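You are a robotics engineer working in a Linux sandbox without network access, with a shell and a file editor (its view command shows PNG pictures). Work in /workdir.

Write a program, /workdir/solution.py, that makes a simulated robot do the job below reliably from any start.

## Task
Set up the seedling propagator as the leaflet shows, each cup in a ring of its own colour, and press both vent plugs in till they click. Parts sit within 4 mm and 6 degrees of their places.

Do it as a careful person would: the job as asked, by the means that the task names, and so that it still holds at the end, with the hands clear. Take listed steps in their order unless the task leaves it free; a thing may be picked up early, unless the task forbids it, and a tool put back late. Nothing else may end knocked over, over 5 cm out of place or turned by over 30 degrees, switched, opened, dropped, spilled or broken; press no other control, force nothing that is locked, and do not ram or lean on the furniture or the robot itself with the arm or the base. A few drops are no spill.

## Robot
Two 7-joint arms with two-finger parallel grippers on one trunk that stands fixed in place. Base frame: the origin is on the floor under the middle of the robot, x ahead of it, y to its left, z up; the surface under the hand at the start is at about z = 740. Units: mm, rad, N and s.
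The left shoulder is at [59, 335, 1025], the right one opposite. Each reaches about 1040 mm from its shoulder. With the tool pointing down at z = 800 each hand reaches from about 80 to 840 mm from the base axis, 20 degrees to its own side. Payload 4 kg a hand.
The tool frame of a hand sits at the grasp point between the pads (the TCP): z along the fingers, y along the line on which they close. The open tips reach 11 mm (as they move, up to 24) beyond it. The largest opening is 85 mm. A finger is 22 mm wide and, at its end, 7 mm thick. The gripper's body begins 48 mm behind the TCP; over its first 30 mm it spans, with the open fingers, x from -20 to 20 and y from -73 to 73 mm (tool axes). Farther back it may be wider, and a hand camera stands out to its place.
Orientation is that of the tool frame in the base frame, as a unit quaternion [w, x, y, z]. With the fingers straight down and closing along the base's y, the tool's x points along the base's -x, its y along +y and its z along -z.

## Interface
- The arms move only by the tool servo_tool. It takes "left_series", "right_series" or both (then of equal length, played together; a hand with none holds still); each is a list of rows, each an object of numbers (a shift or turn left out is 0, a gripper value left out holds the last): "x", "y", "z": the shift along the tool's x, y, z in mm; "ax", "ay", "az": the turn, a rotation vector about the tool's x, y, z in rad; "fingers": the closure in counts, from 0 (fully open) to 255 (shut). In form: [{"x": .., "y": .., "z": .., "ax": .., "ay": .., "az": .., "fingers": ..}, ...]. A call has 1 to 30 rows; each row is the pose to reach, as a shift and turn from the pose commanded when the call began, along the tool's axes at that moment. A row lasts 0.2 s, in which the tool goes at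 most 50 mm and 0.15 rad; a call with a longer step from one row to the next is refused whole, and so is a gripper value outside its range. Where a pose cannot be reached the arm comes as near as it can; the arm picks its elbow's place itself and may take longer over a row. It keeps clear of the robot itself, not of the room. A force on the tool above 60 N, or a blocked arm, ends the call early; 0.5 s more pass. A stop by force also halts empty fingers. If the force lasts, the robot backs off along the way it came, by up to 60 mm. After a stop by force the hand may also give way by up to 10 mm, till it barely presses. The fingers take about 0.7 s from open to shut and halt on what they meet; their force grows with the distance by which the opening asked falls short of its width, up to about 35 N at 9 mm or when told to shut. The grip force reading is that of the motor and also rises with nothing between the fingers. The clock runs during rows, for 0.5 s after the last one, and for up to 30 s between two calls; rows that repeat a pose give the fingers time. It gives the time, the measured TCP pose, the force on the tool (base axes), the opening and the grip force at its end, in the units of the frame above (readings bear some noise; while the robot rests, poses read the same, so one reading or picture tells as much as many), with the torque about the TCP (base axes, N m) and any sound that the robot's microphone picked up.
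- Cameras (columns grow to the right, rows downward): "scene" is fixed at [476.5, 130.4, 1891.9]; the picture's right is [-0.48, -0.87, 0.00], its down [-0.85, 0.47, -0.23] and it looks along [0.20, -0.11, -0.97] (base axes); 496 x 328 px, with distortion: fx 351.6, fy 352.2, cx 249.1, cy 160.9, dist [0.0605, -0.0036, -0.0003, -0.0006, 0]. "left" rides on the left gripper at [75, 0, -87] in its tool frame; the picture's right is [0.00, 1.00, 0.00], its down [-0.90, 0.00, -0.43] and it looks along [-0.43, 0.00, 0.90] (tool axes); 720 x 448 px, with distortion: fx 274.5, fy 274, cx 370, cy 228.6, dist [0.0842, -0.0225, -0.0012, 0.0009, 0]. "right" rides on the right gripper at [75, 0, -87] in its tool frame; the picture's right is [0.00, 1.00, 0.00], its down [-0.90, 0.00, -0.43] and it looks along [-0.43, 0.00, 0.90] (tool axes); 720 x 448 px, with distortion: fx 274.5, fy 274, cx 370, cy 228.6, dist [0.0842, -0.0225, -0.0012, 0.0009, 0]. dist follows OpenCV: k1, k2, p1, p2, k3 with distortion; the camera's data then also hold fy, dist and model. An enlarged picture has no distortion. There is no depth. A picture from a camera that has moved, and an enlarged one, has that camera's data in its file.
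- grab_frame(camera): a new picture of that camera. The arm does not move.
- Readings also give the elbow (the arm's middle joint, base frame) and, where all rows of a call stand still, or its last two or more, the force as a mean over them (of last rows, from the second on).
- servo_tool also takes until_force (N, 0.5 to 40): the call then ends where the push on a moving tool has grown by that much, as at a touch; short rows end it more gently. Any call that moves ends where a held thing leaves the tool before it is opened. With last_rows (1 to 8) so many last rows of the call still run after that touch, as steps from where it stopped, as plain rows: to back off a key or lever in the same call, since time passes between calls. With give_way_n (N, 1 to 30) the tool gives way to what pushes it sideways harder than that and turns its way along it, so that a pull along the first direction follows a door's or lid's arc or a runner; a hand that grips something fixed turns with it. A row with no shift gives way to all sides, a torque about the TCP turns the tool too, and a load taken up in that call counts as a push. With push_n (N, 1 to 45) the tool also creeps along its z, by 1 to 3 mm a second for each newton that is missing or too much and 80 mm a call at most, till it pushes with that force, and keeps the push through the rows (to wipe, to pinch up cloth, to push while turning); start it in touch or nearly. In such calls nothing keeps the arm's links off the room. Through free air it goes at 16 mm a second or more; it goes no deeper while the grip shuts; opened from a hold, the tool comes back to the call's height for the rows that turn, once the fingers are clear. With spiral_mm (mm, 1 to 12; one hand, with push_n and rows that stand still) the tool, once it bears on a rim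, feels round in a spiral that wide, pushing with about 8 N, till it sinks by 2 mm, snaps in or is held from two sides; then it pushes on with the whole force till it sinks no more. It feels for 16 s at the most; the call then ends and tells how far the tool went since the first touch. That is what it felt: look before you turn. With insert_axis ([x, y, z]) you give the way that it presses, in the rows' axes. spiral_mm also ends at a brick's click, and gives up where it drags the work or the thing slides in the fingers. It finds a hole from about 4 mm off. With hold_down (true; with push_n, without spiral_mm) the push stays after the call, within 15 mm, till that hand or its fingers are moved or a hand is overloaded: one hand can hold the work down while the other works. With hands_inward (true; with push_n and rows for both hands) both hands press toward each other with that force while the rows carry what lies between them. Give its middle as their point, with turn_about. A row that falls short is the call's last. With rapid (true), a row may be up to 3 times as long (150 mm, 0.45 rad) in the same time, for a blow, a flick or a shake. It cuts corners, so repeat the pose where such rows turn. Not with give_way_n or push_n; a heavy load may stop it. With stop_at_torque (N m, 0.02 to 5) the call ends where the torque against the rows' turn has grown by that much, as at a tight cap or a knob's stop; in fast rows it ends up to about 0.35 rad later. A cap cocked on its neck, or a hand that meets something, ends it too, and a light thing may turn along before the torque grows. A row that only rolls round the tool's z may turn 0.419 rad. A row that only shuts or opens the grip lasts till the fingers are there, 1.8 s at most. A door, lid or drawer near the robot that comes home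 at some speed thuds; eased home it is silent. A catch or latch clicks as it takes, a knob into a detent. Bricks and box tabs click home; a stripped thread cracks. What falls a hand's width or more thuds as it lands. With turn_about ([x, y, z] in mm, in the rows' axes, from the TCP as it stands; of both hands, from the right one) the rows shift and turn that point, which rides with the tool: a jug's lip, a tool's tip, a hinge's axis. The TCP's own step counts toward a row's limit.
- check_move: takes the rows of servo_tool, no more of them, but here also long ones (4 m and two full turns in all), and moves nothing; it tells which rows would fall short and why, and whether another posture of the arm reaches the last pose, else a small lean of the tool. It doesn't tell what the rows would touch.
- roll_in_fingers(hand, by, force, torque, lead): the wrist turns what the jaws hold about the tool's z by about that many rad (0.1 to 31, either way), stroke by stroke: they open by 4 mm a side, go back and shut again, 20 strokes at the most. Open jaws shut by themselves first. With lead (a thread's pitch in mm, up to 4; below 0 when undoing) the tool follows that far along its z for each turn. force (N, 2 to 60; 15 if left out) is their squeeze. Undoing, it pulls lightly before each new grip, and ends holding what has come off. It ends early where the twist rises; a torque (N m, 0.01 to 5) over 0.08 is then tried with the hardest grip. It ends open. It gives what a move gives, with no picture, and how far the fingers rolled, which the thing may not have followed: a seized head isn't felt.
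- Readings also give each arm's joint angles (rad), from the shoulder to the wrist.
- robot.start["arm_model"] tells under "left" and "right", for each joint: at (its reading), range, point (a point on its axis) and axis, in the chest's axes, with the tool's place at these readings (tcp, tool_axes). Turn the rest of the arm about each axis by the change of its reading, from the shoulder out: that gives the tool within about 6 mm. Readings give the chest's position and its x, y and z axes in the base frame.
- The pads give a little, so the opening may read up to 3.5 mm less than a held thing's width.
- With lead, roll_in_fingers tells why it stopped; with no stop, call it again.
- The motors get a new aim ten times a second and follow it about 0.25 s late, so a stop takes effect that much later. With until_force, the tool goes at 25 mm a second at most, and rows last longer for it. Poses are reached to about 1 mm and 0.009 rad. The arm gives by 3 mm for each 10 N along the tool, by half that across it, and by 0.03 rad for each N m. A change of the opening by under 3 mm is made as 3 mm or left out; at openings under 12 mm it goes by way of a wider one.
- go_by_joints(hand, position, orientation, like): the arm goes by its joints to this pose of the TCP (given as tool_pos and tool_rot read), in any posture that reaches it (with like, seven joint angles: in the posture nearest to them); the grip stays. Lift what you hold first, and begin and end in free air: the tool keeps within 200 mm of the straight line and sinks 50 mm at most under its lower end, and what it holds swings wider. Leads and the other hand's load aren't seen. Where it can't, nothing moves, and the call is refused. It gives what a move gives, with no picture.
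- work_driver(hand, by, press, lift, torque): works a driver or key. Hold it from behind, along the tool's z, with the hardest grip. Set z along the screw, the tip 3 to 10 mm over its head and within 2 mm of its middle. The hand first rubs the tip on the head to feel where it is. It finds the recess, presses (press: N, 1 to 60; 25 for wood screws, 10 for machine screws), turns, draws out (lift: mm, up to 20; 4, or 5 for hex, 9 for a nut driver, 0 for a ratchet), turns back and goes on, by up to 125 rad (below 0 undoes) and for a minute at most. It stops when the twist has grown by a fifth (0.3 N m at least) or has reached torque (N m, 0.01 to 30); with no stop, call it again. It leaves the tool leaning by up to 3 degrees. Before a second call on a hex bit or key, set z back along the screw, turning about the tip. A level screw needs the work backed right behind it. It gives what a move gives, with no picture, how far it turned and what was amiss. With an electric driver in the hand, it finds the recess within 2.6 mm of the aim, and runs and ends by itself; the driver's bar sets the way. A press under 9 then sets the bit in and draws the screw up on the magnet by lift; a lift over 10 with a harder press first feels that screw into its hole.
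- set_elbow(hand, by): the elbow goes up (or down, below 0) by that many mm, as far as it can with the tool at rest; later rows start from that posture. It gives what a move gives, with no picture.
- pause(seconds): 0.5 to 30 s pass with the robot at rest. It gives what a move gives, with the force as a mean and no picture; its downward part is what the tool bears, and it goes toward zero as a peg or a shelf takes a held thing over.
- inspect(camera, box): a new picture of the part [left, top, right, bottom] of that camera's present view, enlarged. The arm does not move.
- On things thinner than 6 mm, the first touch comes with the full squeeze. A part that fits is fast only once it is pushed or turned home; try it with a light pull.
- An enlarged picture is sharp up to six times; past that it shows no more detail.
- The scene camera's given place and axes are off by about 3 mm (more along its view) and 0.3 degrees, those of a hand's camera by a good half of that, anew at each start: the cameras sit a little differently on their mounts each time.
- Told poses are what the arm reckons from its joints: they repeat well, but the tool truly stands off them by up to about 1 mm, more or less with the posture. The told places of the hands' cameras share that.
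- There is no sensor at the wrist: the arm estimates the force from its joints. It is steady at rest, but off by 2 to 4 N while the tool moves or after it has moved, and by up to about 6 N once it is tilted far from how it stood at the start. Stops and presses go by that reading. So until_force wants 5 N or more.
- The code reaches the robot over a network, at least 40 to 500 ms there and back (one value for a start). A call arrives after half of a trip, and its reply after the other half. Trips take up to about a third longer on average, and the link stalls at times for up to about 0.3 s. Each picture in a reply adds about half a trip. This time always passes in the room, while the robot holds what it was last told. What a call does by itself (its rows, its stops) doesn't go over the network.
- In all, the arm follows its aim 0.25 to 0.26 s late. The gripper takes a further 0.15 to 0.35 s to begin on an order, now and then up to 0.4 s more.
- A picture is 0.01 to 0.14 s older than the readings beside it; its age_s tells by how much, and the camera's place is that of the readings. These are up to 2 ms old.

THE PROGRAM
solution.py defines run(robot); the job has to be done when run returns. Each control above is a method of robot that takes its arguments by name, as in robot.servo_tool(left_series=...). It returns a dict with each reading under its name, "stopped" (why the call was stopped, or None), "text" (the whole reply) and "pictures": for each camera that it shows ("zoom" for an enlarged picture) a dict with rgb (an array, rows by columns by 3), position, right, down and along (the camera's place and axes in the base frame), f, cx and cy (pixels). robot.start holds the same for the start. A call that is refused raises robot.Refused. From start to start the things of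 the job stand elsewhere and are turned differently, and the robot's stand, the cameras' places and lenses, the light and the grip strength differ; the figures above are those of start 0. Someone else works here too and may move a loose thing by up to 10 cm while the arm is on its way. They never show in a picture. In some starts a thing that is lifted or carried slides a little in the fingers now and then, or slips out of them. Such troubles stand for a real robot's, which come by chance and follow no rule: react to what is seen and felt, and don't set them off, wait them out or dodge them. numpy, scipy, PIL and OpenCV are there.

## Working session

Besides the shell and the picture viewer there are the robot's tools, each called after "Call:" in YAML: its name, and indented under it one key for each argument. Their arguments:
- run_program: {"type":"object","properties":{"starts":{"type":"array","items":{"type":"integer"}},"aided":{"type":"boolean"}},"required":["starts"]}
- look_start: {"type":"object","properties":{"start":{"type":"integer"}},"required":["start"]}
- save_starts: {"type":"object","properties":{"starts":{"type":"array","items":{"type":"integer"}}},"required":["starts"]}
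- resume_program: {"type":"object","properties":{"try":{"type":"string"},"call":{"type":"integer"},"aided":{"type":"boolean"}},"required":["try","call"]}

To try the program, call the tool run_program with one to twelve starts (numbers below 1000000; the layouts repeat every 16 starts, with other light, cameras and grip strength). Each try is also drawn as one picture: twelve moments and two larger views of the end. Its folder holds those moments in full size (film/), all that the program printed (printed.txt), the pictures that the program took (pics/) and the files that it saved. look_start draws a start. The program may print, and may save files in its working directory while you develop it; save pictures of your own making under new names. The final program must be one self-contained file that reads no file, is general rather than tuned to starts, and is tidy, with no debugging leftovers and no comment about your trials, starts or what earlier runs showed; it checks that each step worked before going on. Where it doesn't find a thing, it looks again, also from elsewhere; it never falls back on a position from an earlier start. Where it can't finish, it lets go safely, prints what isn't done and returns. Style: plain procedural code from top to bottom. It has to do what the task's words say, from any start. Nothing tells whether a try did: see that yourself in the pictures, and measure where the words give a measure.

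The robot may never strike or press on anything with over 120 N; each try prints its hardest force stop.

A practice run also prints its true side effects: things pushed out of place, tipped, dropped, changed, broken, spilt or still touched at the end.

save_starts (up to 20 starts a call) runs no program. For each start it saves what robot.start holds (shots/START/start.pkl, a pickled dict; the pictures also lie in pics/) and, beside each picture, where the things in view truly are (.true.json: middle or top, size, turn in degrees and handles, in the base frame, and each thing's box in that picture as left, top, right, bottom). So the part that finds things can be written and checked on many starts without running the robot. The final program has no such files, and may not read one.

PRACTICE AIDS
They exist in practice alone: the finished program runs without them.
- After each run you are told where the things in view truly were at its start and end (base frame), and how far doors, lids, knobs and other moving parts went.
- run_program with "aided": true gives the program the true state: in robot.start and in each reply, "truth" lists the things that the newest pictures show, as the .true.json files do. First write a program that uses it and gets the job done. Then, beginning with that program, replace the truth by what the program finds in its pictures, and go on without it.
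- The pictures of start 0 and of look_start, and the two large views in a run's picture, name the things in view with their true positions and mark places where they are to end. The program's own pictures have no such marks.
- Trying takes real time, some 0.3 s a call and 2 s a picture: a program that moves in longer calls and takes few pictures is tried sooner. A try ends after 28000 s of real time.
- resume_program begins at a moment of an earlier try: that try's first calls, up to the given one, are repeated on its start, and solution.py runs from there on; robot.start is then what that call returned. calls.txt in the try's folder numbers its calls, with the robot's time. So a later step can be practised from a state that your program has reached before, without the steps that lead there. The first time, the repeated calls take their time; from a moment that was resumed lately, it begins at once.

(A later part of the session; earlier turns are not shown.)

```bash
cd /workdir; df -h . | tail -1; free -g | head -2; mkdir -p src; cat > aided.py <<'E'
import pickle
import cv2
import numpy as np
from scipy.spatial.transform import Rotation

TABLE = 740.0
SHOULDER = {'left': np.array([59.0, 335.0, 1025.0]), 'right': np.array([59.0, -335.0, 1025.0])}
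SIDE = {'left': 1, 'right': -1}
WRIST = 309.5
REACH = 718.0
SOCKETS = [(-99, 62.5), (99, 62.5), (-99, -62.5), (99, -62.5)]
RINGS = [(-66, 42), (0, 42), (66, 42), (-66, -42), (0, -42), (66, -42)]
RING_COL = ['red', 'white', 'yellow', 'yellow', 'white', 'red']
GRIP = {'leg': dict(width=15, low=17, ahead=4, wide=38, squeeze=255, r=11, h=45),
        'cup': dict(width=45, low=35.5, ahead=3, wide=63, squeeze=None, r=23, h=85),
        'plug': dict(width=26, low=6.5, ahead=3, wide=46, squeeze=255, r=13, h=19)}
S = {}
LOG = []


def counts(width):
    return int(round(np.interp(width, [0, 8.8, 18.3, 35.3, 52.3, 68.5, 85], [255, 230, 200, 150, 100, 50, 0])))


def axes(az, tilt):
    return Rotation.from_euler('ZY', [az, -tilt], degrees=True).as_matrix() @ np.diag([1.0, -1.0, -1.0])


def unit(az):
    return np.array([np.cos(np.radians(az)), np.sin(np.radians(az)), 0.0])


def up(h):
    return np.array([0.0, 0.0, h])


def wrap(a, period=360.0):
    return (a + period / 2) % period - period / 2


def tip(width):
    return np.sqrt(57.5 ** 2 - (width / 2 - 5.7) ** 2) - 33.0


def grip_tcp(foot, az, tilt, g):
    edge = np.asarray(foot, float) + up(g['low']) - g['ahead'] * unit(az)
    return edge - axes(az, tilt) @ [-11.0, 0.0, tip(g['width'])]


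def stretch(hand, p, az, tilt):
    return np.linalg.norm(p - WRIST * axes(az, tilt)[:, 2] - SHOULDER[hand])


def tool_points(width):
    y0, zt, pts = width / 2, tip(width), []
    for back, half, thick in ((0, 11, 7), (9, 11, 9), (18, 11, 13), (28, 13, 18), (38, 14, 24), (50, 19, 32), (62, 20, 32)):
        for x in (-half, 0, half):
            for y in np.linspace(y0, y0 + thick, 2 if thick < 15 else 3):
                pts += [(x, y, zt - back), (x, -y, zt - back)]
    for z in (-55, -68):
        pts += [(x, y, z) for x in (-20, 20) for y in np.linspace(-1, 1, 11) * max(y0 + 31, 58)]
    for z in np.arange(-78, -311, -16):
        r = 40 if z > -130 else 48
        pts += [(r * np.cos(a), (64 if z > -90 else 48) * np.sin(a), z) for a in np.linspace(0, 2 * np.pi, 20, endpoint=False)]
    pts += [(x, y, z) for x in (55, 75, 100) for y in (-22, 0, 22) for z in (-80, -125)]
    return np.array(pts, float)


def local(pose, pts):
    c, s, _ = unit(pose[2])
    d = np.asarray(pts, float)[..., :2] - pose[:2]
    return np.stack([d[..., 0] * c + d[..., 1] * s, d[..., 1] * c - d[..., 0] * s], -1)


def place(pose, uv, h=0.0):
    return np.r_[pose[:2], TABLE + h] + uv[0] * unit(pose[2]) + uv[1] * unit(pose[2] + 90)


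def block(pose, half_u, half_v, top, radius=0.0):
    return (pose[0], pose[1], pose[2], half_u, half_v, radius, TABLE + top)


def obstacles(skip=()):
    W = S['world']
    b = W['base']
    out = [block(b, 130, 95, 18)]
    out += [block((*place(b, (0, v))[:2], b[2]), 130, 1.5, 30) for v in (-93.5, 93.5)]
    out += [block((*place(b, (u, 0))[:2], b[2]), 1.5, 95, 30) for u in (-128.5, 128.5)]
    out += [block((*place(b, (72, 180 + v + 100))[:2], b[2]), 220, 100, 50 + v * 1.7) for v in (0, 30, 60, 90, 120)]
    out += [block((*place(b, (705, 0))[:2], b[2]), 100, 2000, 2000)]
    if 'deck' not in skip:
        d = W['deck']
        out += [block(d, 110, 75, d[3] + 4), block(d, 25, 3, d[3] + 32)]
    if 'dome' not in skip:
        d = W['dome']
        out += [block(d, 125, 90, d[3] + 105), block(d, 30, 6, d[3] + 131)]
    for t in W['small']:
        if not any(t is k for k in skip):
            pose, z = (*t['foot'][:2], 0), t['foot'][2] - TABLE
            if t['kind'] == 'cup':
                out += [block(pose, 0, 0, z + 50, 22.5), block(pose, 0, 0, z + 85, 18)]
            else:
                out.append(block(pose, 0, 0, z + GRIP[t['kind']]['h'], GRIP[t['kind']]['r']))
    return np.array(out, float)


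def clearance(pts, obs):
    c, s = np.cos(np.radians(obs[:, 2])), np.sin(np.radians(obs[:, 2]))
    dx, dy = pts[:, None, 0] - obs[:, 0], pts[:, None, 1] - obs[:, 1]
    du = np.maximum(np.abs(dx * c + dy * s) - obs[:, 3], 0)
    dv = np.maximum(np.abs(dy * c - dx * s) - obs[:, 4], 0)
    side = np.maximum(np.hypot(du, dv) - obs[:, 5], 0)
    return np.hypot(side, np.maximum(pts[:, None, 2] - obs[:, 6], 0)).min()


def pose_cost(hand, p, az, tilt, width, obs, lift):
    far = max(stretch(hand, p, az, tilt), stretch(hand, p + up(lift), az, tilt))
    if far > REACH or stretch(hand, p, az, tilt) < 300:
        return np.inf
    wrist = p - WRIST * axes(az, tilt)[:, 2] - SHOULDER[hand]
    turn = abs(wrap(az - np.degrees(np.arctan2(wrist[1], wrist[0]))))
    if turn > 125:
        return np.inf
    pts = p + tool_points(width) @ axes(az, tilt).T
    gap = clearance(pts, obs)
    return turn / 30 + max(far - 680, 0) / 15 + max(12 - gap, 0) * 0.5 + max(2 - gap, 0) * 20


def best_az(hand, foot, tilt, g, width, obs, lift):
    d = foot - SHOULDER[hand]
    radial = np.degrees(np.arctan2(d[1], d[0]))
    return min((pose_cost(hand, grip_tcp(foot, az, tilt, g), az, tilt, width, obs, lift), az)
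               for az in radial + np.arange(-90, 91, 10))


def plan_round(thing, goal):
    g = GRIP[thing['kind']]
    obs = obstacles([thing])
    plans = []
    for hand in SIDE:
        for tilt in (25, 30, 35, 40, 45, 50, 55):
            c0, a0 = best_az(hand, thing['foot'], tilt, g, g['wide'], obs, 130)
            c1, a1 = best_az(hand, goal, tilt, g, g['width'] + 8, obs, 80)
            plans.append((c0 + c1 + abs(tilt - 35) / 6, hand, tilt, a0, a1))
    return min(plans)


KNOWN = {'stopped', 'text', 't', 'chest position', 'chest axes', 'truth', 'pictures'}


def note(r, hand, tag):
    extra = [(k, r[k]) for k in r if k not in KNOWN and not k.startswith(('left_', 'right_')) and 'allow' not in k]
    err = (np.array(r[hand + '_tool_pos']) - S[hand]['p']).round(1)
    print('  %.0f %s %s err%s F%s w%.1f g%.0f q6 %.2f' % (r['t'], tag, hand[0], err.tolist(), r[hand + '_ft_force'], r[hand + '_gripper_width'], r[hand + '_grip_force'], r[hand + '_joint angles'][5]), r['stopped'] or '', extra or '')
    watch(r)


def watch(r):
    S['truth'] = r.get('truth', [])


def measured(hand):
    r = S['reply']
    w, x, y, z = r[hand + '_tool_rot']
    return np.array(r[hand + '_tool_pos']), Rotation.from_quat([x, y, z, w]).as_matrix()


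def play(hand, poses, fingers=None, tag='', **options):
    arm = S[hand]
    for first in range(0, len(poses), 30):
        rows = []
        part = poses[first:first + 30]
        for p, R in part:
            shift = arm['R'].T @ (p - arm['p'])
            turn = Rotation.from_matrix(arm['R'].T @ R).as_rotvec()
            rows.append(dict(zip(('x', 'y', 'z', 'ax', 'ay', 'az'), map(float, np.r_[shift, turn]))))
            if fingers is not None:
                rows[-1]['fingers'] = fingers
        r = S['reply'] = S['robot'].servo_tool(**{hand + '_series': rows}, **options)
        arm['p'], arm['R'] = part[-1]
        note(r, hand, tag)
        p, R = measured(hand)
        if r['stopped'] or np.linalg.norm(p - arm['p']) > (1.5 if len(poses) <= first + 30 else 8):
            arm['p'], arm['R'] = p, R
        if r['stopped']:
            break
    return r


def path(p0, az0, tilt0, p1, az1, tilt1, step=35.0):
    n = int(max(1, np.ceil(np.linalg.norm(p1 - p0) / step + abs(az1 - az0) / 12 * 0.5), np.ceil(np.hypot(az1 - az0, tilt1 - tilt0) / 7)))
    w0, w1 = p0 - WRIST * axes(az0, tilt0)[:, 2], p1 - WRIST * axes(az1, tilt1)[:, 2]
    out = []
    for f in np.linspace(0, 1, n + 1)[1:]:
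        R = axes(az0 + f * (az1 - az0), tilt0 + f * (tilt1 - tilt0))
        p = w0 + f * (w1 - w0) + WRIST * R[:, 2]
        p[2] = p0[2] + f * (p1[2] - p0[2])
        out.append((p, R))
    return out


def go(hand, *stops, fingers=None, step=35.0, hold=1, tag='go', **options):
    arm = S[hand]
    poses, now = [], (arm['p'], arm['az'], arm['tilt'])
    for stop in stops:
        if not isinstance(stop, tuple):
            stop = (stop, now[1], now[2])
        poses += path(*now, *stop, step)
        now = stop
    arm['az'], arm['tilt'] = now[1:]
    return play(hand, poses + [poses[-1]] * hold, fingers, tag, **options)


def fingers(hand, c):
    arm = S[hand]
    return play(hand, [(arm['p'], arm['R'])], c, 'fingers')


def travel(hand, p, az, tilt, load=None, skip=(), fingers=None, margin=15):
    arm = S[hand]
    obs = obstacles(skip)
    pts = tool_points(85 if load is None else S['reply'][hand + '_gripper_width'])[::3]
    if load is not None:
        pts = np.vstack([pts, load])
    for z in np.arange(max(arm['p'][2], p[2]), 1100, 15):
        a, b = np.r_[arm['p'][:2], z], np.r_[p[:2], z]
        if all(clearance(q + pts @ R.T, obs) > margin for q, R in path(a, arm['az'], arm['tilt'], b, az, tilt, 15)):
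            break
    stops = [s for s in (a if z > arm['p'][2] + 1 else None, (b, az, tilt), p if z > p[2] + 1 else None) if s is not None]
    return go(hand, *stops, fingers=fingers, hold=2, tag='travel z%.0f' % z)


def park(hand):
    arm = S[hand]
    p = np.array([480.0, 370.0 * SIDE[hand], 1000.0])
    if np.linalg.norm(arm['p'] - p) > 20:
        travel(hand, p, 0, 25, fingers=0)


def other(hand):
    return 'left' if hand == 'right' else 'right'


def project(pic, P):
    P = np.atleast_2d(P) - pic['position']
    z = P @ pic['along']
    x, y = P @ pic['right'] / z, P @ pic['down'] / z
    if 'dist' in pic:
        k1, k2, p1, p2, k3 = pic['dist']
        r2 = x * x + y * y
        g = 1 + r2 * (k1 + r2 * (k2 + r2 * k3))
        x, y = x * g + 2 * p1 * x * y + p2 * (r2 + 2 * x * x), y * g + p1 * (r2 + 2 * y * y) + 2 * p2 * x * y
    return np.c_[pic['cx'] + pic['f'] * x, pic['cy'] + pic.get('fy', pic['f']) * y]


def record(hand, pic, r, tag):
    watch(r)
    d = {k: v for k, v in pic.items() if k != 'rgb'}
    p, R = measured(hand)
    d.update(png=cv2.imencode('.png', pic['rgb'])[1].tobytes(), truth=r.get('truth'), tag=tag, hand=hand, p=p, R=R, width=S['reply'][hand + '_gripper_width'], az=S[hand]['az'], tilt=S[hand]['tilt'])
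    LOG.append(d)
    return pic


def snap(hand, tag):
    r = S['robot'].grab_frame(camera=hand)
    return record(hand, r['pictures'][hand], r, tag)


def zoom(hand, P, k, tag):
    p, R = measured(hand)
    pic = dict(S['robot'].start['pictures'][hand])
    p0, R0 = S['start'][hand]
    M = R @ R0.T
    pic.update(position=p + M @ (pic['position'] - p0), right=M @ pic['right'], down=M @ pic['down'], along=M @ pic['along'])
    H, W = pic['rgb'].shape[:2]
    u, v = project(pic, P)[0]
    w, h = W / k / 2, H / k / 2
    u, v = np.clip(u, w, W - w), np.clip(v, h, H - h)
    r = S['robot'].inspect(camera=hand, box=[int(u - w), int(v - h), int(u + w), int(v + h)])
    return record(hand, r['pictures']['zoom'], r, tag)


def update_from_truth():
    W = S['world']
    for t in S['truth']:
        kind = t['name'].split()[-1]
        foot = np.array([t['centre'][0], t['centre'][1], t['foot_top_z'][0]])
        if kind in ('base', 'deck', 'dome'):
            new = np.array([foot[0], foot[1], t['yaw'], foot[2] - TABLE])
            if kind in W and np.linalg.norm(new[:2] - W[kind][:2]) > 4 and S.get('held') != kind:
                print('MOVED', kind, W[kind], new)
            W[kind] = new
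        else:
            colour = t['name'].split()[0] if kind == 'cup' else None
            same = [k for k in W['small'] if k['kind'] == kind and k['colour'] == colour]
            near = min(same, key=lambda k: np.linalg.norm(k['foot'] - foot), default=None)
            if near is not None and (np.linalg.norm(near['foot'] - foot) < 20 or len(same) >= (4 if kind == 'leg' else 2)):
                if np.linalg.norm(near['foot'] - foot) > 4 and S.get('held') is not near:
                    print('MOVED', kind, near['foot'], foot, t['tilt'])
                near['foot'] = foot
                near['tilt'] = t['tilt']
            else:
                W['small'].append(dict(kind=kind, colour=colour, foot=foot, done=False, tilt=t['tilt']))


def true_of(kind, near):
    c = [t for t in S['truth'] if t['name'].endswith(kind)]
    if not c:
        return None
    return min(c, key=lambda t: np.linalg.norm(np.array(t['centre']) - near))


def survey():
    for hand in SIDE:
        park(other(hand))
        s = SIDE[hand]
        for p, az, tilt in (((520, 350 * s - 40, 1020), 0, 27), ((740, 350 * s - 40, 1050), 0, 42), ((560, 60 * s - 40, 1020), 0, 30)):
            go(hand, (np.array(p, float), az, tilt), hold=2)
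            snap(hand, 'survey')
            update_from_truth()
        park(hand)


def cyl(foot, r, h, p, R):
    pts = [foot + r * unit(a) + up(z) for a in range(0, 360, 45) for z in (0, h / 2)]
    return (np.array(pts) - p) @ R


def look_pose(hand, p, az, tilt):
    while stretch(hand, p, az, tilt) > REACH:
        p = p - 10 * unit(az)
    return p


def move_round(thing, goal_of):
    kind = thing['kind']
    g = GRIP[kind]
    for attempt in range(4):
        cost, hand, tilt, a0, a1 = plan_round(thing, goal_of())
        print(kind, thing['colour'], thing['foot'], '->', goal_of().round(1), 'plan', round(cost, 1), hand, tilt, round(a0), round(a1))
        park(other(hand))
        was = thing['foot'].copy()
        travel(hand, look_pose(hand, grip_tcp(was, a0, tilt, g) + up(110) - 30 * unit(a0), a0, tilt), a0, tilt, fingers=0)
        snap(hand, 'look ' + kind)
        update_from_truth()
        zoom(hand, thing['foot'] + up(20), 4, 'lookzoom ' + kind)
        if np.linalg.norm(thing['foot'] - was) < 8:
            break
    p = grip_tcp(thing['foot'], a0, tilt, g)
    go(hand, p + up(80), p + up(g['h'] - g['low'] + 5), fingers=counts(g['wide']), hold=0)
    go(hand, p, step=10, until_force=8, tag='down')
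    snap(hand, 'at ' + kind)
    was = thing['foot'].copy()
    update_from_truth()
    if np.linalg.norm(thing['foot'] - was) > 8:
        go(hand, p + up(100))
        return False
    S['held'] = thing
    fingers(hand, g['squeeze'] or counts(g['width'] - 4))
    zoom(hand, thing['foot'] + up(20), 3, 'gripped ' + kind)
    load = cyl(thing['foot'], g['r'], g['h'], p, axes(a0, tilt))
    goal = goal_of()
    q = grip_tcp(goal, a1, tilt, g)
    r = go(hand, p + up(40), step=15, tag='lift')
    if not r['stopped']:
        r = travel(hand, q + up(50) - 40 * unit(a1), a1, tilt, load, [thing])
    snap(hand, 'carry ' + kind)
    if r['stopped'] or r[hand + '_gripper_width'] < g['width'] - 3.5:
        print('LOST', [t for t in S['truth'] if t['name'].endswith(kind)])
        S['held'] = None
        raise SystemError('lost')
    zoom(hand, goal + up(20) - 15 * unit(a1), 2.5, 'over ' + kind)
    pm, Rm = measured(hand)
    t = true_of(kind, pm)
    expect = goal + (pm - q)
    off = np.array([t['centre'][0], t['centre'][1], t['foot_top_z'][0]]) - expect
    print('  in hand off', off.round(1), 'tilt', t['tilt'])
    if np.linalg.norm(off) > 2:
        q = q - off
    go(hand, q + up(50), q + up(36 if kind == 'cup' else 14), step=20)
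    r = go(hand, q - up(5), step=3, until_force=6, hold=0, tag='set')
    print('  short of seat by', round(measured(hand)[0][2] - q[2], 1))
    if kind == 'plug':
        arm = S[hand]
        r = play(hand, [(arm['p'], arm['R'])] * 3, tag='press', push_n=40, spiral_mm=3, insert_axis=[float(x) for x in arm['R'].T @ up(-1)])
        print(r['text'][-300:])
    fingers(hand, counts(g['width'] + 8))
    go(hand, S[hand]['p'] + up(70), step=20)
    go(hand, look_pose(hand, q + up(100) - 30 * unit(a1), a1, tilt), fingers=0, hold=3)
    snap(hand, 'after ' + kind)
    zoom(hand, goal + up(20), 4, 'afterzoom ' + kind)
    t = true_of(kind, goal)
    print('  RESULT', kind, (np.array([t['centre'][0], t['centre'][1], t['foot_top_z'][0]]) - goal).round(1), t['tilt'])
    thing['foot'] = goal
    S['held'] = None
    thing['done'] = True
    return True


BIG = {'deck': dict(length=50, thick=6, low=7.5, half=(110, 75), seat=37, top=32),
       'dome': dict(length=60, thick=12, low=108.5, half=(125, 90), seat=18, top=131)}


def big_grip(kind, turn):
    b = BIG[kind]
    width = b['length'] if turn % 180 else b['thick']
    return dict(width=width, low=b['low'], ahead=2 if turn % 180 else 6, wide=width + 20)


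def outline(kind, pose, z=0):
    hu, hv = BIG[kind]['half']
    uv = [(u, v) for u in np.linspace(-hu, hu, 11) for v in np.linspace(-hv, hv, 9)]
    return np.array([place(pose, k, z) for k in uv])


def big_cost(kind, hand, pose, turn, tilt, obs, lift, ref=None):
    g = big_grip(kind, turn)
    az = wrap(pose[2] + turn)
    return pose_cost(hand, grip_tcp(place(pose, (0, 0), pose[3]), az, tilt, g), az, tilt, g['wide'], obs, lift)


def plan_direct(kind, pose, goal, obs):
    plans = []
    for hand in SIDE:
        for tilt in range(25, 66, 5):
            for turn in (0, 90, 180, 270):
                c0 = big_cost(kind, hand, pose, turn, tilt, obs, 90)
                if np.isfinite(c0):
                    for flip in (0, 180):
                        end = goal + [0, 0, flip, 0]
                        plans.append((c0 + big_cost(kind, hand, end, turn, tilt, obs, 90) + abs(tilt - 38) / 6, hand, tilt, turn, tuple(end)))
    return min(plans, default=(np.inf,))


def plan_relay(kind, pose, goal, obs):
    b = S['world']['base']
    spots = []
    for u in np.arange(-480, 481, 30):
        for v in np.arange(-160, 200, 30):
            for yaw in range(0, 180, 15):
                spot = np.array([*place(b, (u, v))[:2], yaw, 0])
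                pts = outline(kind, spot)
                loc = local(b, pts)
                if np.abs(loc[:, 0]).max() < 585 and loc[:, 1].min() > -265 and clearance(pts, obs) > 20:
                    spots.append(spot)
    spots.sort(key=lambda s: np.linalg.norm(s[:2] - pose[:2]) / 100 + abs(wrap(s[2] - goal[2], 180)) / 30)
    best = (np.inf,)
    for spot in spots[:150]:
        second = plan_direct(kind, spot, goal, obs)[0]
        if np.isfinite(second):
            first = plan_direct(kind, pose, spot, obs)
            if first[0] + second < best[0]:
                best = (first[0] + second,) + first[1:]
            if best[0] < 10:
                break
    return best


def move_big(kind):
    W, B = S['world'], BIG[kind]
    for attempt in range(4):
        goal = np.r_[W['base'][:3], B['seat']]
        obs = obstacles([kind])
        plan = plan_direct(kind, W[kind], goal, obs)
        final = np.isfinite(plan[0])
        if not final:
            plan = plan_relay(kind, W[kind], goal, obs)
        print(kind, W[kind], 'final' if final else 'relay', plan)
        cost, hand, tilt, turn, end = plan
        end = np.array(end)
        g = big_grip(kind, turn)
        park(other(hand))
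        was = W[kind].copy()
        a0, a1 = wrap(was[2] + turn), wrap(end[2] + turn)
        travel(hand, look_pose(hand, grip_tcp(place(was, (0, 0), was[3]), a0, tilt, g) + up(130) - 70 * unit(a0), a0, tilt), a0, tilt, fingers=0)
        snap(hand, 'look ' + kind)
        update_from_truth()
        zoom(hand, place(W[kind], (0, 0), B['low']), 2, 'lookzoom ' + kind)
        if np.linalg.norm(W[kind] - was) < 8:
            break
    p = grip_tcp(place(W[kind], (0, 0), W[kind][3]), a0, tilt, g)
    go(hand, p + up(80), p + up(30), fingers=counts(g['wide']), hold=0)
    go(hand, p, step=10, until_force=8, tag='down')
    snap(hand, 'at ' + kind)
    was = W[kind].copy()
    update_from_truth()
    if np.linalg.norm(W[kind] - was) > 8:
        go(hand, p + up(100))
        return False
    S['held'] = kind
    fingers(hand, 255)
    snap(hand, 'gripped ' + kind)
    load = (outline(kind, W[kind], W[kind][3]) - p) @ axes(a0, tilt)
    q = grip_tcp(place(end, (0, 0), end[3]), a1, tilt, g)
    r = go(hand, p + up(20), step=10, tag='lift')
    if not r['stopped']:
        r = travel(hand, q + up({'deck': 30, 'dome': 90}[kind] if final else 20), a1, tilt, load, [kind], margin=12)
    snap(hand, 'over ' + kind)
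    t = true_of(kind, q)
    if r['stopped'] or r[hand + '_gripper_width'] < g['width'] - 3.5:
        print('LOST', t)
        raise SystemError('lost')
    pm, Rm = measured(hand)
    off = np.array([t['centre'][0], t['centre'][1], t['foot_top_z'][0]]) - (place(end, (0, 0), end[3]) + pm - q)
    print('  in hand off', off.round(1), 'tilt', t['tilt'], 'yaw', wrap(t['yaw'] - end[2], 180))
    if np.linalg.norm(off) > 2:
        q = q - off
    go(hand, q + up(20), step=15, hold=2)
    snap(hand, 'near ' + kind)
    r = go(hand, q - up(5), step=3, until_force=7, hold=0, tag='set')
    print('  short of seat by', round(measured(hand)[0][2] - q[2], 1))
    fingers(hand, counts(g['width'] + 12))
    go(hand, S[hand]['p'] + up(50), step=20)
    go(hand, look_pose(hand, q + up(120) - 70 * unit(a1), a1, tilt), fingers=0, hold=3)
    snap(hand, 'after ' + kind)
    update_from_truth()
    t = true_of(kind, q)
    print('  RESULT', kind, (W[kind] - end).round(1), t['tilt'])
    S['held'] = None
    return final


def job():
    W = S['world']
    survey()
    print(W)
    for uv in SOCKETS:
        def goal():
            return place(W['base'], uv, 3)
        while True:
            legs = [t for t in W['small'] if t['kind'] == 'leg' and not t['done']]
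            leg = max(legs, key=lambda t: -uv[0] * t['foot'][1])
            if move_round(leg, goal):
                break
    while not move_big('deck'):
        pass
    order = sorted(range(6), key=lambda i: -round(place(W['deck'], RINGS[i])[0] / 20))
    for i in order:
        def goal():
            return place(W['base'], RINGS[i], 8) if abs(wrap(W['deck'][2] - W['base'][2])) < 90 else place(W['base'], -np.array(RINGS[i]), 8)
        while True:
            cups = [t for t in W['small'] if t['colour'] == RING_COL[i] and not t['done']]
            if move_round(min(cups, key=lambda t: plan_round(t, goal())[0]), goal):
                break
    while not move_big('dome'):
        pass
    for u in (-75, 75):
        def goal():
            return place(W['dome'], (u, 0), W['dome'][3] + 111 - 4.5)
        while True:
            plugs = [t for t in W['small'] if t['kind'] == 'plug' and not t['done']]
            if move_round(min(plugs, key=lambda t: plan_round(t, goal())[0]), goal):
                break
    for hand in SIDE:
        park(hand)


def run(robot):
    S.update(robot=robot, reply=robot.start, world=dict(small=[]), start={})
    for hand in SIDE:
        p, R = S['start'][hand] = measured(hand)
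        S[hand] = dict(p=p, R=R, az=-180.0 * SIDE[hand], tilt=0.0)
    try:
        for hand in SIDE:
            p = np.array([480.0, 300.0 * SIDE[hand], 1020.0])
            go(hand, (p, -150.0 * SIDE[hand], 0.0), (p, 0.0, 0.0), (np.array([480.0, 370.0 * SIDE[hand], 1000.0]), 0.0, 25.0))
        job()
    except SystemError as e:
        print('ENDED', e)
        snap('left', 'end')
        snap('right', 'end')
    finally:
        pickle.dump(LOG, open('log.pkl', 'wb'))
E
cp aided.py solution.py
```

```text
/dev/vda        252G  1.5G   80G   2% /
               total        used        free      shared  buff/cache   available
Mem:               3           0           3           0           0           3
```

Call:
run_program:
  starts: [0]
  aided: true

```text
start 0: the program crashed; ended at 204 s after 106 calls; force stops 0; side effects: pg deck is still touched; picture: runs/007_start0/film.png
truly, at the start (base frame, mm): deck leg middle [535.0, -5.0, 762.0], turned -88.0 degrees; deck leg middle [555.0, 201.0, 762.0], turned -133.0 degrees; deck leg middle [564.0, 299.0, 762.0], turned -104.0 degrees; deck leg middle [572.0, 421.0, 762.0], turned -180.0 degrees; cup deck middle [803.0, -324.0, 756.0], turned -87.0 degrees; red seedling cup middle [597.0, -274.0, 782.0], turned -106.0 degrees; white seedling cup middle [605.0, -71.0, 782.0], turned -7.0 degrees; yellow seedling cup middle [654.0, -455.0, 782.0], turned -37.0 degrees; yellow seedling cup middle [616.0, 3.0, 782.0], turned 62.0 degrees; white seedling cup middle [608.0, -201.0, 782.0], turned 110.0 degrees; red seedling cup middle [647.0, -350.0, 782.0], turned 90.0 degrees; clear dome middle [763.0, 273.0, 805.0], turned -96.0 degrees; vent plug middle [541.0, -169.0, 749.0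], turned 12.0 degrees; vent plug middle [570.0, 104.0, 749.0], turned 96.0 degrees; propagator base middle [773.0, -45.0, 755.0], turned -90.0 degrees
truly, at the end (base frame, mm): deck leg middle [838.0, -146.0, 766.0], turned -109.0 degrees; deck leg middle [712.0, -145.0, 766.0], turned -155.0 degrees; deck leg middle [711.0, 52.0, 766.0], turned -122.0 degrees; deck leg middle [836.0, 53.0, 766.0], turned 151.0 degrees; cup deck middle [804.0, -324.0, 776.0], turned -87.0 degrees; red seedling cup middle [597.0, -274.0, 782.0], turned -106.0 degrees; white seedling cup middle [605.0, -71.0, 782.0], turned -7.0 degrees; yellow seedling cup middle [654.0, -455.0, 782.0], turned -37.0 degrees; yellow seedling cup middle [616.0, 3.0, 782.0], turned 62.0 degrees; white seedling cup middle [608.0, -201.0, 782.0], turned 110.0 degrees; red seedling cup middle [647.0, -350.0, 782.0], turned 90.0 degrees; clear dome middle [763.0, 273.0, 805.0], turned -96.0 degrees; vent plug middle [541.0, -169.0, 749.0], turned 12.0 degrees; vent plug middle [570.0, 104.0, 749.0], turned 96.0 degrees; propagator base middle [774.0, -46.0, 755.0], turned -90.0 degrees; leaflet middle [1053.0, -111.0, 873.0], turned -90.0 degrees
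] F[-0.2, 2.2, -1.1] w38.0 g0 q6 -0.48  
  163 fingers l err[-1.3, -0.4, 0.4] F[-0.2, 2.0, -1.2] w14.7 g35 q6 -0.48  
  165 lift l err[-0.8, -0.9, -0.1] F[-0.6, 2.2, -1.1] w14.7 g35 q6 -0.33  
  170 travel z896 l err[-1.7, -0.7, -1.0] F[1.0, 1.9, -1.4] w14.7 g35 q6 0.33  
  in hand off [ 0.4 -1.  -0. ] tilt 0
  174 go l err[-0.5, -0.1, -0.6] F[1.1, 1.0, -0.8] w14.7 g35 q6 0.36  
  176 set l err[0.4, -0.2, 11.4] F[0.1, 2.0, -1.5] w14.7 g35 q6 0.34 stopped in row 6 (left hand): the force on the tool changed by as much as was asked; the commanded pose now lies on the row's line, as far along as the tool got [('stopped in row 6 (left hand)', "the force on the tool changed by as much as was asked; the commanded pose now lies on the row's line, as far along as the tool got")]
  short of seat by 6.4
  178 fingers l err[-0.3, 0.0, 0.3] F[-0.5, 2.4, -0.4] w23.5 g0 q6 0.35  
  180 go l err[0.1, 0.0, 0.7] F[-0.2, 0.3, -1.0] w23.5 g0 q6 0.51  
  182 go l err[0.2, 0.2, 0.1] F[0.1, 0.5, -1.1] w85.3 g0 q6 0.47  
  RESULT leg [1.5 0.  1. ] 0
deck [ 803. -324.  -87.    0.] final (np.float64(1.4206219230175918), 'right', 40, 90, (np.float64(773.0), np.float64(-46.0), np.float64(-90.0), np.float64(37.0)))
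  189 travel z1000 l err[1.4, -0.6, 3.9] F[0.7, 0.7, -1.5] w85.3 g0 q6 0.62  
  192 travel z1000 r err[-0.1, 2.0, 0.0] F[0.0, -2.2, -1.6] w85.3 g0 q6 0.07  
  196 go r err[-0.5, -0.5, 0.3] F[-0.2, -1.2, -1.2] w70.3 g0 q6 -0.01  
  198 down r err[-0.8, -0.6, 0.0] F[-0.6, -1.2, -3.3] w70.3 g0 q6 -0.07  
  201 fingers r err[-0.7, -0.4, 0.5] F[0.2, -1.0, -1.0] w50.0 g35 q6 -0.07  
  203 lift r err[-0.5, -0.6, -0.2] F[-0.5, -0.2, -4.6] w50.0 g35 q6 -0.03  
Traceback (most recent call last):
  File "solution.py", line 568, in run
    job()
    ~~~^^
  File "solution.py", line 536, in job
    while not move_big('deck'):
              ~~~~~~~~^^^^^^^^
  File "solution.py", line 498, in move_big
    r = travel(hand, q + up({'deck': 30, 'dome': 90}[kind] if final else 20), a1, tilt, load, [kind], margin=12)
  File "solution.py", line 221, in travel
    obs = obstacles(skip)
  File "solution.py", line 103, in obstacles
    out.append(block(pose, 0, 0, z + GRIP[t['kind']]['h'], GRIP[t['kind']]['r']))
                                     ~~~~^^^^^^^^^^^
KeyError: 'leaflet'
```

```bash
cd /workdir; cut -c1-170 runs/007_start0/printed.txt | grep -v "^{" | sed -n 14,62p; cat > dump.py <<'E'
import pickle,sys,cv2,numpy as np
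def load(run):
    L=pickle.load(open(run+'/log.pkl','rb'))
    for d in L: d['rgb']=cv2.imdecode(np.frombuffer(d.pop('png'),np.uint8),1)
    return L
def montage(ims,labels,cols,out,scale=1.0):
    ims=[cv2.resize(i,None,fx=scale,fy=scale,interpolation=cv2.INTER_AREA) if scale!=1 else i for i in ims]
    H=max(i.shape[0] for i in ims); W=max(i.shape[1] for i in ims)
    rows=(len(ims)+cols-1)//cols
    m=np.zeros((rows*H,cols*W,3),np.uint8)
    for k,i in enumerate(ims):
        r,c=divmod(k,cols); m[r*H:r*H+i.shape[0],c*W:c*W+i.shape[1]]=i[...,::-1]
        cv2.putText(m,labels[k],(c*W+3,r*H+14),0,0.5,(255,0,255),1)
    cv2.imwrite(out,m)
if __name__=='__main__':
    import glob
    L=load(glob.glob('runs/'+sys.argv[1]+'*')[0])
    if len(sys.argv)==2: print([(i,d['tag']) for i,d in enumerate(L)])
    else:
        idx=[]
        for a in sys.argv[2:]:
            if ':' in a: x,y=a.split(':'); idx+=list(range(len(L)))[int(x or 0):int(y) if y else None]
            else: idx.append(int(a))
        n=len(idx); cols=2 if n<=4 else 3 if n<=12 else 4
        montage([L[i]['rgb'] for i in idx],['%d %s'%(i,L[i]['tag']) for i in idx],cols,'pics/m0.png',{2:1,3:0.7,4:0.5}[cols])
E
python3 dump.py 007 6:14 -3
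```

```text
  48 travel z1000 l err[-0.2, -0.4, -0.6] F[-0.9, 2.0, -0.9] w85.3 g0 q6 -0.09  
  51 go l err[0.3, -0.4, -0.8] F[0.0, 0.3, -2.6] w38.0 g0 q6 -0.33  
  53 down l err[0.0, -0.3, -0.5] F[1.5, 1.2, -1.0] w38.0 g0 q6 -0.43  
  56 fingers l err[0.1, -0.2, -0.2] F[1.4, 1.4, -0.8] w14.7 g35 q6 -0.43  
  58 lift l err[0.0, -0.8, -0.7] F[0.9, 2.0, -0.8] w14.7 g35 q6 -0.30  
  64 travel z911 l err[0.1, 0.3, -0.4] F[0.4, 0.4, -1.6] w14.7 g35 q6 0.35  
  in hand off [0.  0.1 0.4] tilt 0
  67 go l err[-0.2, -0.2, -0.2] F[0.5, 1.4, -0.7] w14.7 g35 q6 0.41  
  70 set l err[0.1, -0.5, 6.0] F[0.6, 2.4, -0.5] w14.7 g35 q6 0.37 stopped in row 7 (left hand): the force on the tool changed by as much as was asked; the commanded pose
  short of seat by 1.0
  71 fingers l err[-0.2, 0.3, -0.2] F[0.6, 2.1, -1.4] w23.5 g0 q6 0.39  
  73 go l err[0.3, 0.8, 0.2] F[0.8, 1.3, -1.2] w23.5 g0 q6 0.53  
  75 go l err[0.2, 0.0, -0.1] F[-0.2, 0.7, -0.7] w84.8 g0 q6 0.51  
  RESULT leg [-0.5 -1.   1. ] 0
leg None [535.  -5. 740.] -> [ 835.5 -144.   743. ] plan 4.9 right 35 35 14
  82 travel z1000 l err[0.7, 0.2, 2.6] F[0.5, 0.2, -1.1] w84.8 g0 q6 0.61  
  87 travel z1000 r err[-0.4, -0.8, -0.5] F[-1.1, 0.4, -1.8] w85.3 g0 q6 -0.01  
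  90 go r err[-0.1, -0.4, -0.6] F[-1.3, 0.1, -3.1] w37.6 g0 q6 -0.18  
  93 down r err[-0.1, -0.8, -0.9] F[-1.5, 0.7, -2.4] w37.6 g0 q6 -0.28  
  95 fingers r err[0.1, -0.7, -0.5] F[-1.4, 0.6, -2.4] w14.7 g34 q6 -0.27  
  98 lift r err[0.2, -0.6, -0.1] F[-1.0, 1.6, -4.3] w14.7 g35 q6 -0.16  
  102 travel z896 r err[-0.2, -1.0, 0.4] F[0.3, 0.7, -2.0] w14.7 g35 q6 0.27  
  in hand off [0.5 0.5 0.6] tilt 0
  106 go r err[0.3, -0.3, -0.2] F[-1.0, -1.3, -3.0] w14.7 g35 q6 0.31  
  108 set r err[0.8, -0.9, 5.4] F[-2.2, -1.9, 1.5] w14.7 g34 q6 0.28  
  short of seat by 0.4
  110 fingers r err[-0.1, 0.0, -0.1] F[-0.4, -1.0, -3.7] w23.5 g0 q6 0.28  
  112 go r err[-0.7, -0.1, -5.6] F[-0.5, -1.4, -4.0] w23.5 g0 q6 0.42  
  114 go r err[-0.0, 0.4, -0.1] F[-0.9, -0.4, -1.3] w85.3 g0 q6 0.40  
  RESULT leg [ 0.5 -1.   1. ] 0
leg None [564. 299. 740.] -> [710.5  54.  743. ] plan 4.9 left 35 -4 -23
  121 travel z1000 r err[-0.3, 1.1, 0.1] F[-0.8, -1.2, -3.5] w85.3 g0 q6 0.59  
  124 travel z1003 l err[0.4, -0.2, 0.8] F[1.0, 1.7, -0.5] w84.8 g0 q6 -0.11  
  127 go l err[0.6, -0.3, 0.0] F[0.1, 0.9, -1.0] w37.6 g0 q6 -0.36  
  129 down l err[0.8, -0.0, -0.4] F[-0.8, 0.8, -2.5] w37.6 g0 q6 -0.47  
  132 fingers l err[0.9, 0.1, -0.2] F[-0.7, 0.9, -2.3] w14.7 g35 q6 -0.47  
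  134 lift l err[0.4, 0.3, 0.8] F[0.2, 0.6, -1.8] w14.7 g34 q6 -0.34  
  138 travel z896 l err[1.5, 1.4, 0.5] F[0.9, 0.2, -0.4] w14.7 g34 q6 0.08  
  in hand off [-1.3 -0.2 -0.5] tilt 0
  142 go l err[0.5, -0.2, 0.3] F[0.6, 1.1, -0.6] w14.7 g35 q6 0.09  
  144 set l err[0.8, -0.8, 6.2] F[-0.3, 0.8, -0.8] w14.7 g35 q6 0.06 stopped in row 7 (left hand): the force on the tool changed by as much as was asked; the commanded po
  short of seat by 1.2
  146 fingers l err[-0.1, -0.1, -0.1] F[-0.1, 0.4, -0.9] w23.5 g0 q6 0.06  
  148 go l err[-0.7, 0.6, -0.2] F[0.2, 1.5, 0.2] w23.5 g0 q6 0.23  
  150 go l err[-0.5, 0.6, -1.0] F[-0.6, 2.0, -0.1] w85.3 g0 q6 0.23  
  RESULT leg [-0.5 -1.   1. ] 0
leg None [555. 201. 740.] -> [ 710.5 -144.   743. ] plan 4.9 left 35 -15 -36
  155 travel z893 l err[-0.0, 1.1, -0.4] F[1.0, 1.0, -1.9] w85.3 g0 q6 -0.11  
  158 go l err[0.8, 1.4, 0.1] F[0.9, 1.9, -0.9] w38.0 g0 q6 -0.36  
```

View /workdir/pics/m0.png

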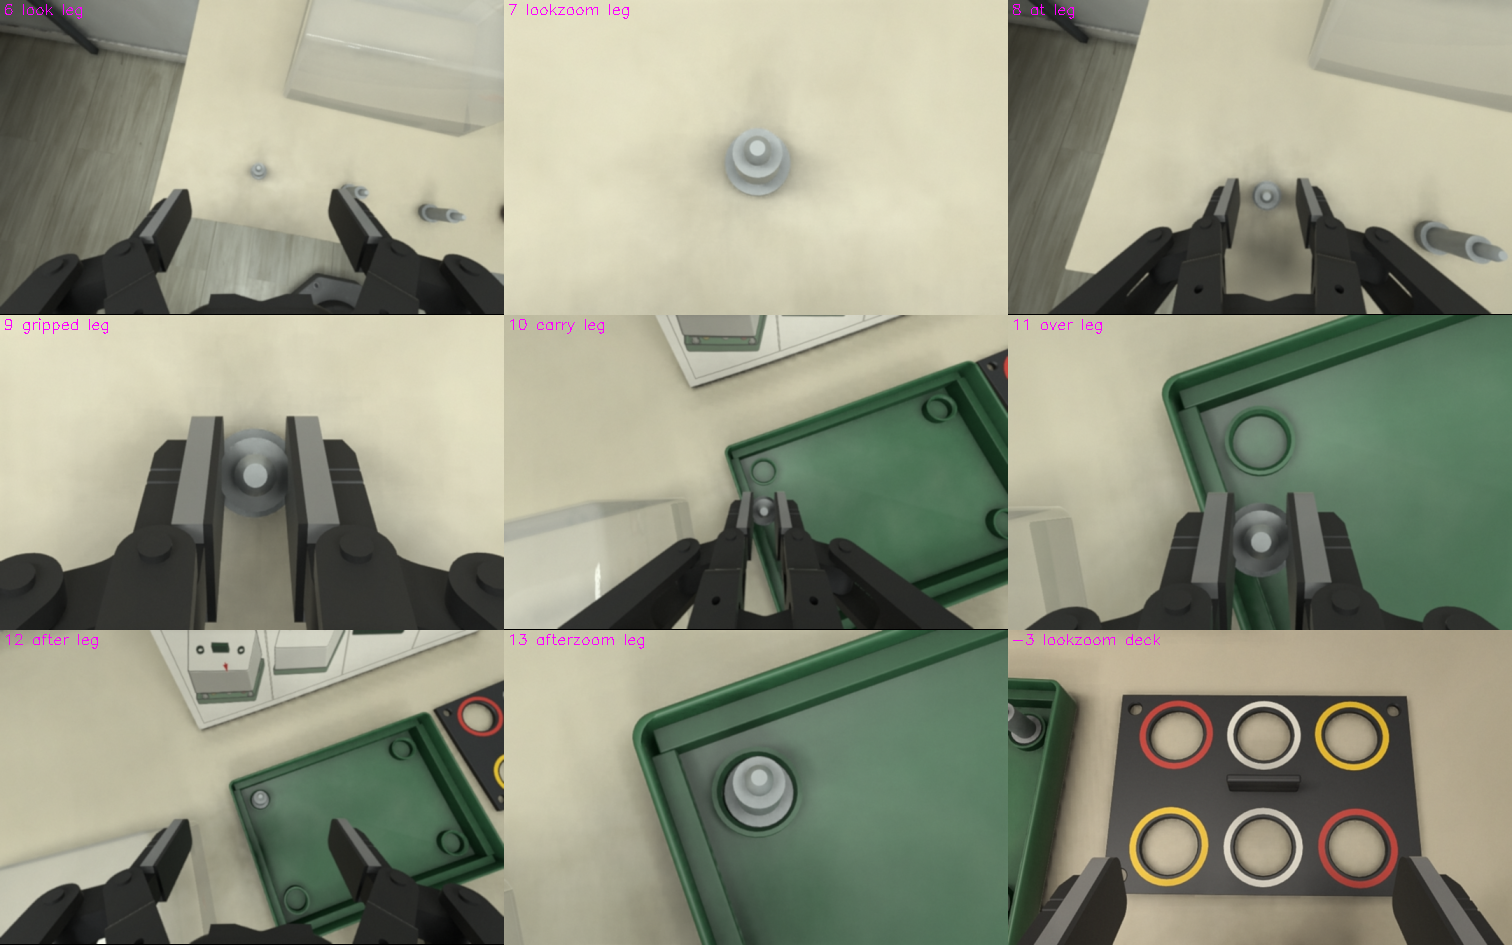

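```bash
cd /workdir; python3 - <<'E'
s=open('aided.py').read()
s=s.replace("""        kind = t['name'].split()[-1]
""","""        kind = t['name'].split()[-1]
        if kind == 'leaflet':
            continue
""")
s=s.replace("S = {}\n","S = {}\nimport builtins\nOUT = open('log.txt', 'w')\ndef print(*a):\n    builtins.print(*a, file=OUT, flush=True)\n    if str(a[0]).startswith(('MOVED', 'LOST', 'ENDED')):\n        builtins.print(*a)\n",1)
s=s.replace("SOCKETS = [","SOCKETS = [").replace("return place(W['base'], uv, 3)","return place(W['base'], uv, 4)").replace("seat=37","seat=38")
s=s.replace("r['stopped'] or '', extra or '')","(r['stopped'] or '')[:150], [e for e in extra if not e[0].startswith('stopped')] or '')")
s=s.replace("""        p, R = measured(hand)
        if r['stopped'] or np""","""        if not r['stopped'] and len(poses) <= first + 30 and np.linalg.norm(measured(hand)[0] - arm['p']) > 1.3:
            S['reply'] = S['robot'].pause(seconds=0.5)
            note(S['reply'], hand, ' settle')
        p, R = measured(hand)
        if r['stopped'] or np""")
s=s.replace("""    if np.linalg.norm(off) > 2:""","""    if np.linalg.norm(off) > 2.5:
        builtins.print('SLID', kind, off.round(1), t['tilt'])""")
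open('aided.py','w').write(s)
E
cp aided.py solution.py
```

```text
(no output)
```

Call:
run_program:
  starts: [0]
  aided: true

```text
start 0: the program ran to its end; ended at 617 s after 318 calls; force stops 0; side effects: none; picture: runs/008_start0/film.png
truly, at the start (base frame, mm): deck leg middle [535.0, -5.0, 762.0], turned -88.0 degrees; deck leg middle [555.0, 201.0, 762.0], turned -133.0 degrees; deck leg middle [564.0, 299.0, 762.0], turned -104.0 degrees; deck leg middle [572.0, 421.0, 762.0], turned -180.0 degrees; cup deck middle [803.0, -324.0, 756.0], turned -87.0 degrees; red seedling cup middle [597.0, -274.0, 782.0], turned -106.0 degrees; white seedling cup middle [605.0, -71.0, 782.0], turned -7.0 degrees; yellow seedling cup middle [654.0, -455.0, 782.0], turned -37.0 degrees; yellow seedling cup middle [616.0, 3.0, 782.0], turned 62.0 degrees; white seedling cup middle [608.0, -201.0, 782.0], turned 110.0 degrees; red seedling cup middle [647.0, -350.0, 782.0], turned 90.0 degrees; clear dome middle [763.0, 273.0, 805.0], turned -96.0 degrees; vent plug middle [541.0, -169.0, 749.0], turned 12.0 degrees; vent plug middle [570.0, 104.0, 749.0], turned 96.0 degrees; propagator base middle [773.0, -45.0, 755.0], turned -90.0 degrees
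truly, at the end (base frame, mm): deck leg middle [836.0, -150.0, 766.0], turned -102.0 degrees; deck leg middle [709.0, -148.0, 766.0], turned -152.0 degrees; deck leg middle [713.0, 51.0, 766.0], turned -125.0 degrees; deck leg middle [839.0, 48.0, 766.0], turned 147.0 degrees; cup deck middle [774.0, -50.0, 794.0], turned -91.0 degrees; red seedling cup middle [817.0, 16.0, 791.0], turned -88.0 degrees; white seedling cup middle [826.0, -35.0, 805.0], turned -23.0 degrees; yellow seedling cup middle [816.0, -116.0, 791.0], turned -11.0 degrees; yellow seedling cup middle [733.0, 16.0, 791.0], turned 60.0 degrees; white seedling cup middle [732.0, -49.0, 791.0], turned 119.0 degrees; red seedling cup middle [730.0, -115.0, 791.0], turned 109.0 degrees; clear dome middle [776.0, -52.0, 823.0], turned -91.0 degrees; vent plug middle [778.0, 23.0, 875.0], turned 34.0 degrees; vent plug middle [774.0, -127.0, 875.0], turned 73.0 degrees
MOVED cup [616.   3. 740.] [564.  51. 740.] 0
MOVED deck [774. -44. -90.  38.] [770. -45. -90.  38.]
MOVED cup [816.  22. 749.] [812.  21. 749.] 0
MOVED cup [815. -45. 748.] [829. -39. 753.] 42
MOVED cup [830. -39. 753.] [824. -30. 765.] 78
MOVED leg [835.  54. 744.] [838.  51. 744.] 0
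MOVED cup [813.  22. 749.] [816.  18. 749.] 0
MOVED plug [773.   29.  864.5] [776.  26. 865.] 0
```

```bash
cd /workdir; cut -c1-200 runs/008_start0/log.txt | grep -v "^{" | grep -E "plan|RESULT|short|in hand|final|relay|press|sound|click|LOST" | tail -50
```

```text
leg None [564. 299. 740.] -> [710.5  54.  744. ] plan 4.4 left 35 -4 -23
  in hand off [ 0.1 -0.6  0.3] tilt 0
  short of seat by -0.3
  RESULT leg [-0.5  0.   0. ] 0
leg None [555. 201. 740.] -> [ 710.5 -143.   744. ] plan 4.4 left 35 -15 -36
  in hand off [0.3 0.  0.1] tilt 0
  short of seat by 5.1
  RESULT leg [-1.5 -1.   0. ] 0
deck [ 803. -324.  -87.    0.] final (np.float64(1.426293620731214), 'right', 40, 90, (np.float64(773.0), np.float64(-44.0), np.float64(-90.0), np.float64(38.0)))
  in hand off [ 0.6  0.1 -0.7] tilt 0 yaw 0.0
  short of seat by 0.5
  RESULT deck [1. 0. 0. 0.] 0
cup red [ 597. -274.  740.] -> [815.  21. 748.] plan 5.2 right 35 6 25
  in hand off [0.7 0.9 0. ] tilt 0
  short of seat by 0.6
  RESULT cup [1. 1. 1.] 0
cup white [605. -71. 740.] -> [815. -45. 748.] plan 4.7 right 35 26 21
  in hand off [0.  0.1 0.6] tilt 2
  short of seat by 24.9
  RESULT cup [14.  6.  5.] 42
cup yellow [ 654. -455.  740.] -> [ 815. -111.  748.] plan 5.6 right 40 -11 17
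  in hand off [ 1.3  0.4 -0.9] tilt 1
  short of seat by 2.0
  RESULT cup [1. 1. 1.] 0
cup yellow [564.  51. 740.] -> [730.  21. 748.] plan 4.7 left 35 -29 -25
  in hand off [-0.4 -0.1 -1.8] tilt 0
  short of seat by 1.9
  RESULT cup [-1. -1.  1.] 0
cup white [ 608. -201.  740.] -> [730. -45. 748.] plan 4.7 right 35 14 23
  in hand off [0.4 0.2 0.2] tilt 0
  short of seat by 0.4
  RESULT cup [0. 0. 1.] 0
cup red [ 647. -350.  740.] -> [ 730. -111.  748.] plan 4.7 right 35 -1 18
  in hand off [-0.7 -0.1 -0.1] tilt 0
  short of seat by 0.2
  RESULT cup [-1.  0.  1.] 0
dome [763. 273. -96.   0.] final (np.float64(1.6049506814401477), 'left', 40, 90, (np.float64(772.0), np.float64(-45.0), np.float64(-90.0), np.float64(18.0)))
  in hand off [ 0.6  0.2 -0.6] tilt 0 yaw 0.0
  short of seat by 0.1
  RESULT dome [ 1. -1.  0.  0.] 0
plug None [ 541. -169.  740.] -> [773.   29.  864.5] plan 1.7 left 35 -46 -23
  in hand off [ 0.3 -0.  -0.4] tilt 0
  short of seat by 1.2
  542 press l err[1.7, -2.6, -0.3] F[0.5, 4.3, 6.6] w25.6 g35 q6 0.52  [('the left tool went since the first touch', [1.5, -2.6, -0.2])]
  RESULT plug [ 3.  -3.   0.5] 0
plug None [570. 104. 740.] -> [ 773.  -121.   864.5] plan 1.7 right 35 41 17
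  in hand off [-0.2  0.5  0.2] tilt 1
  short of seat by 0.7
  601 press r err[1.5, -3.7, -0.2] F[1.6, 2.6, 2.6] w25.6 g35 q6 0.35  [('the right tool went since the first touch', [1.6, -3.8, -0.1])]
  RESULT plug [ 1.3 -3.   0.5] 0
```

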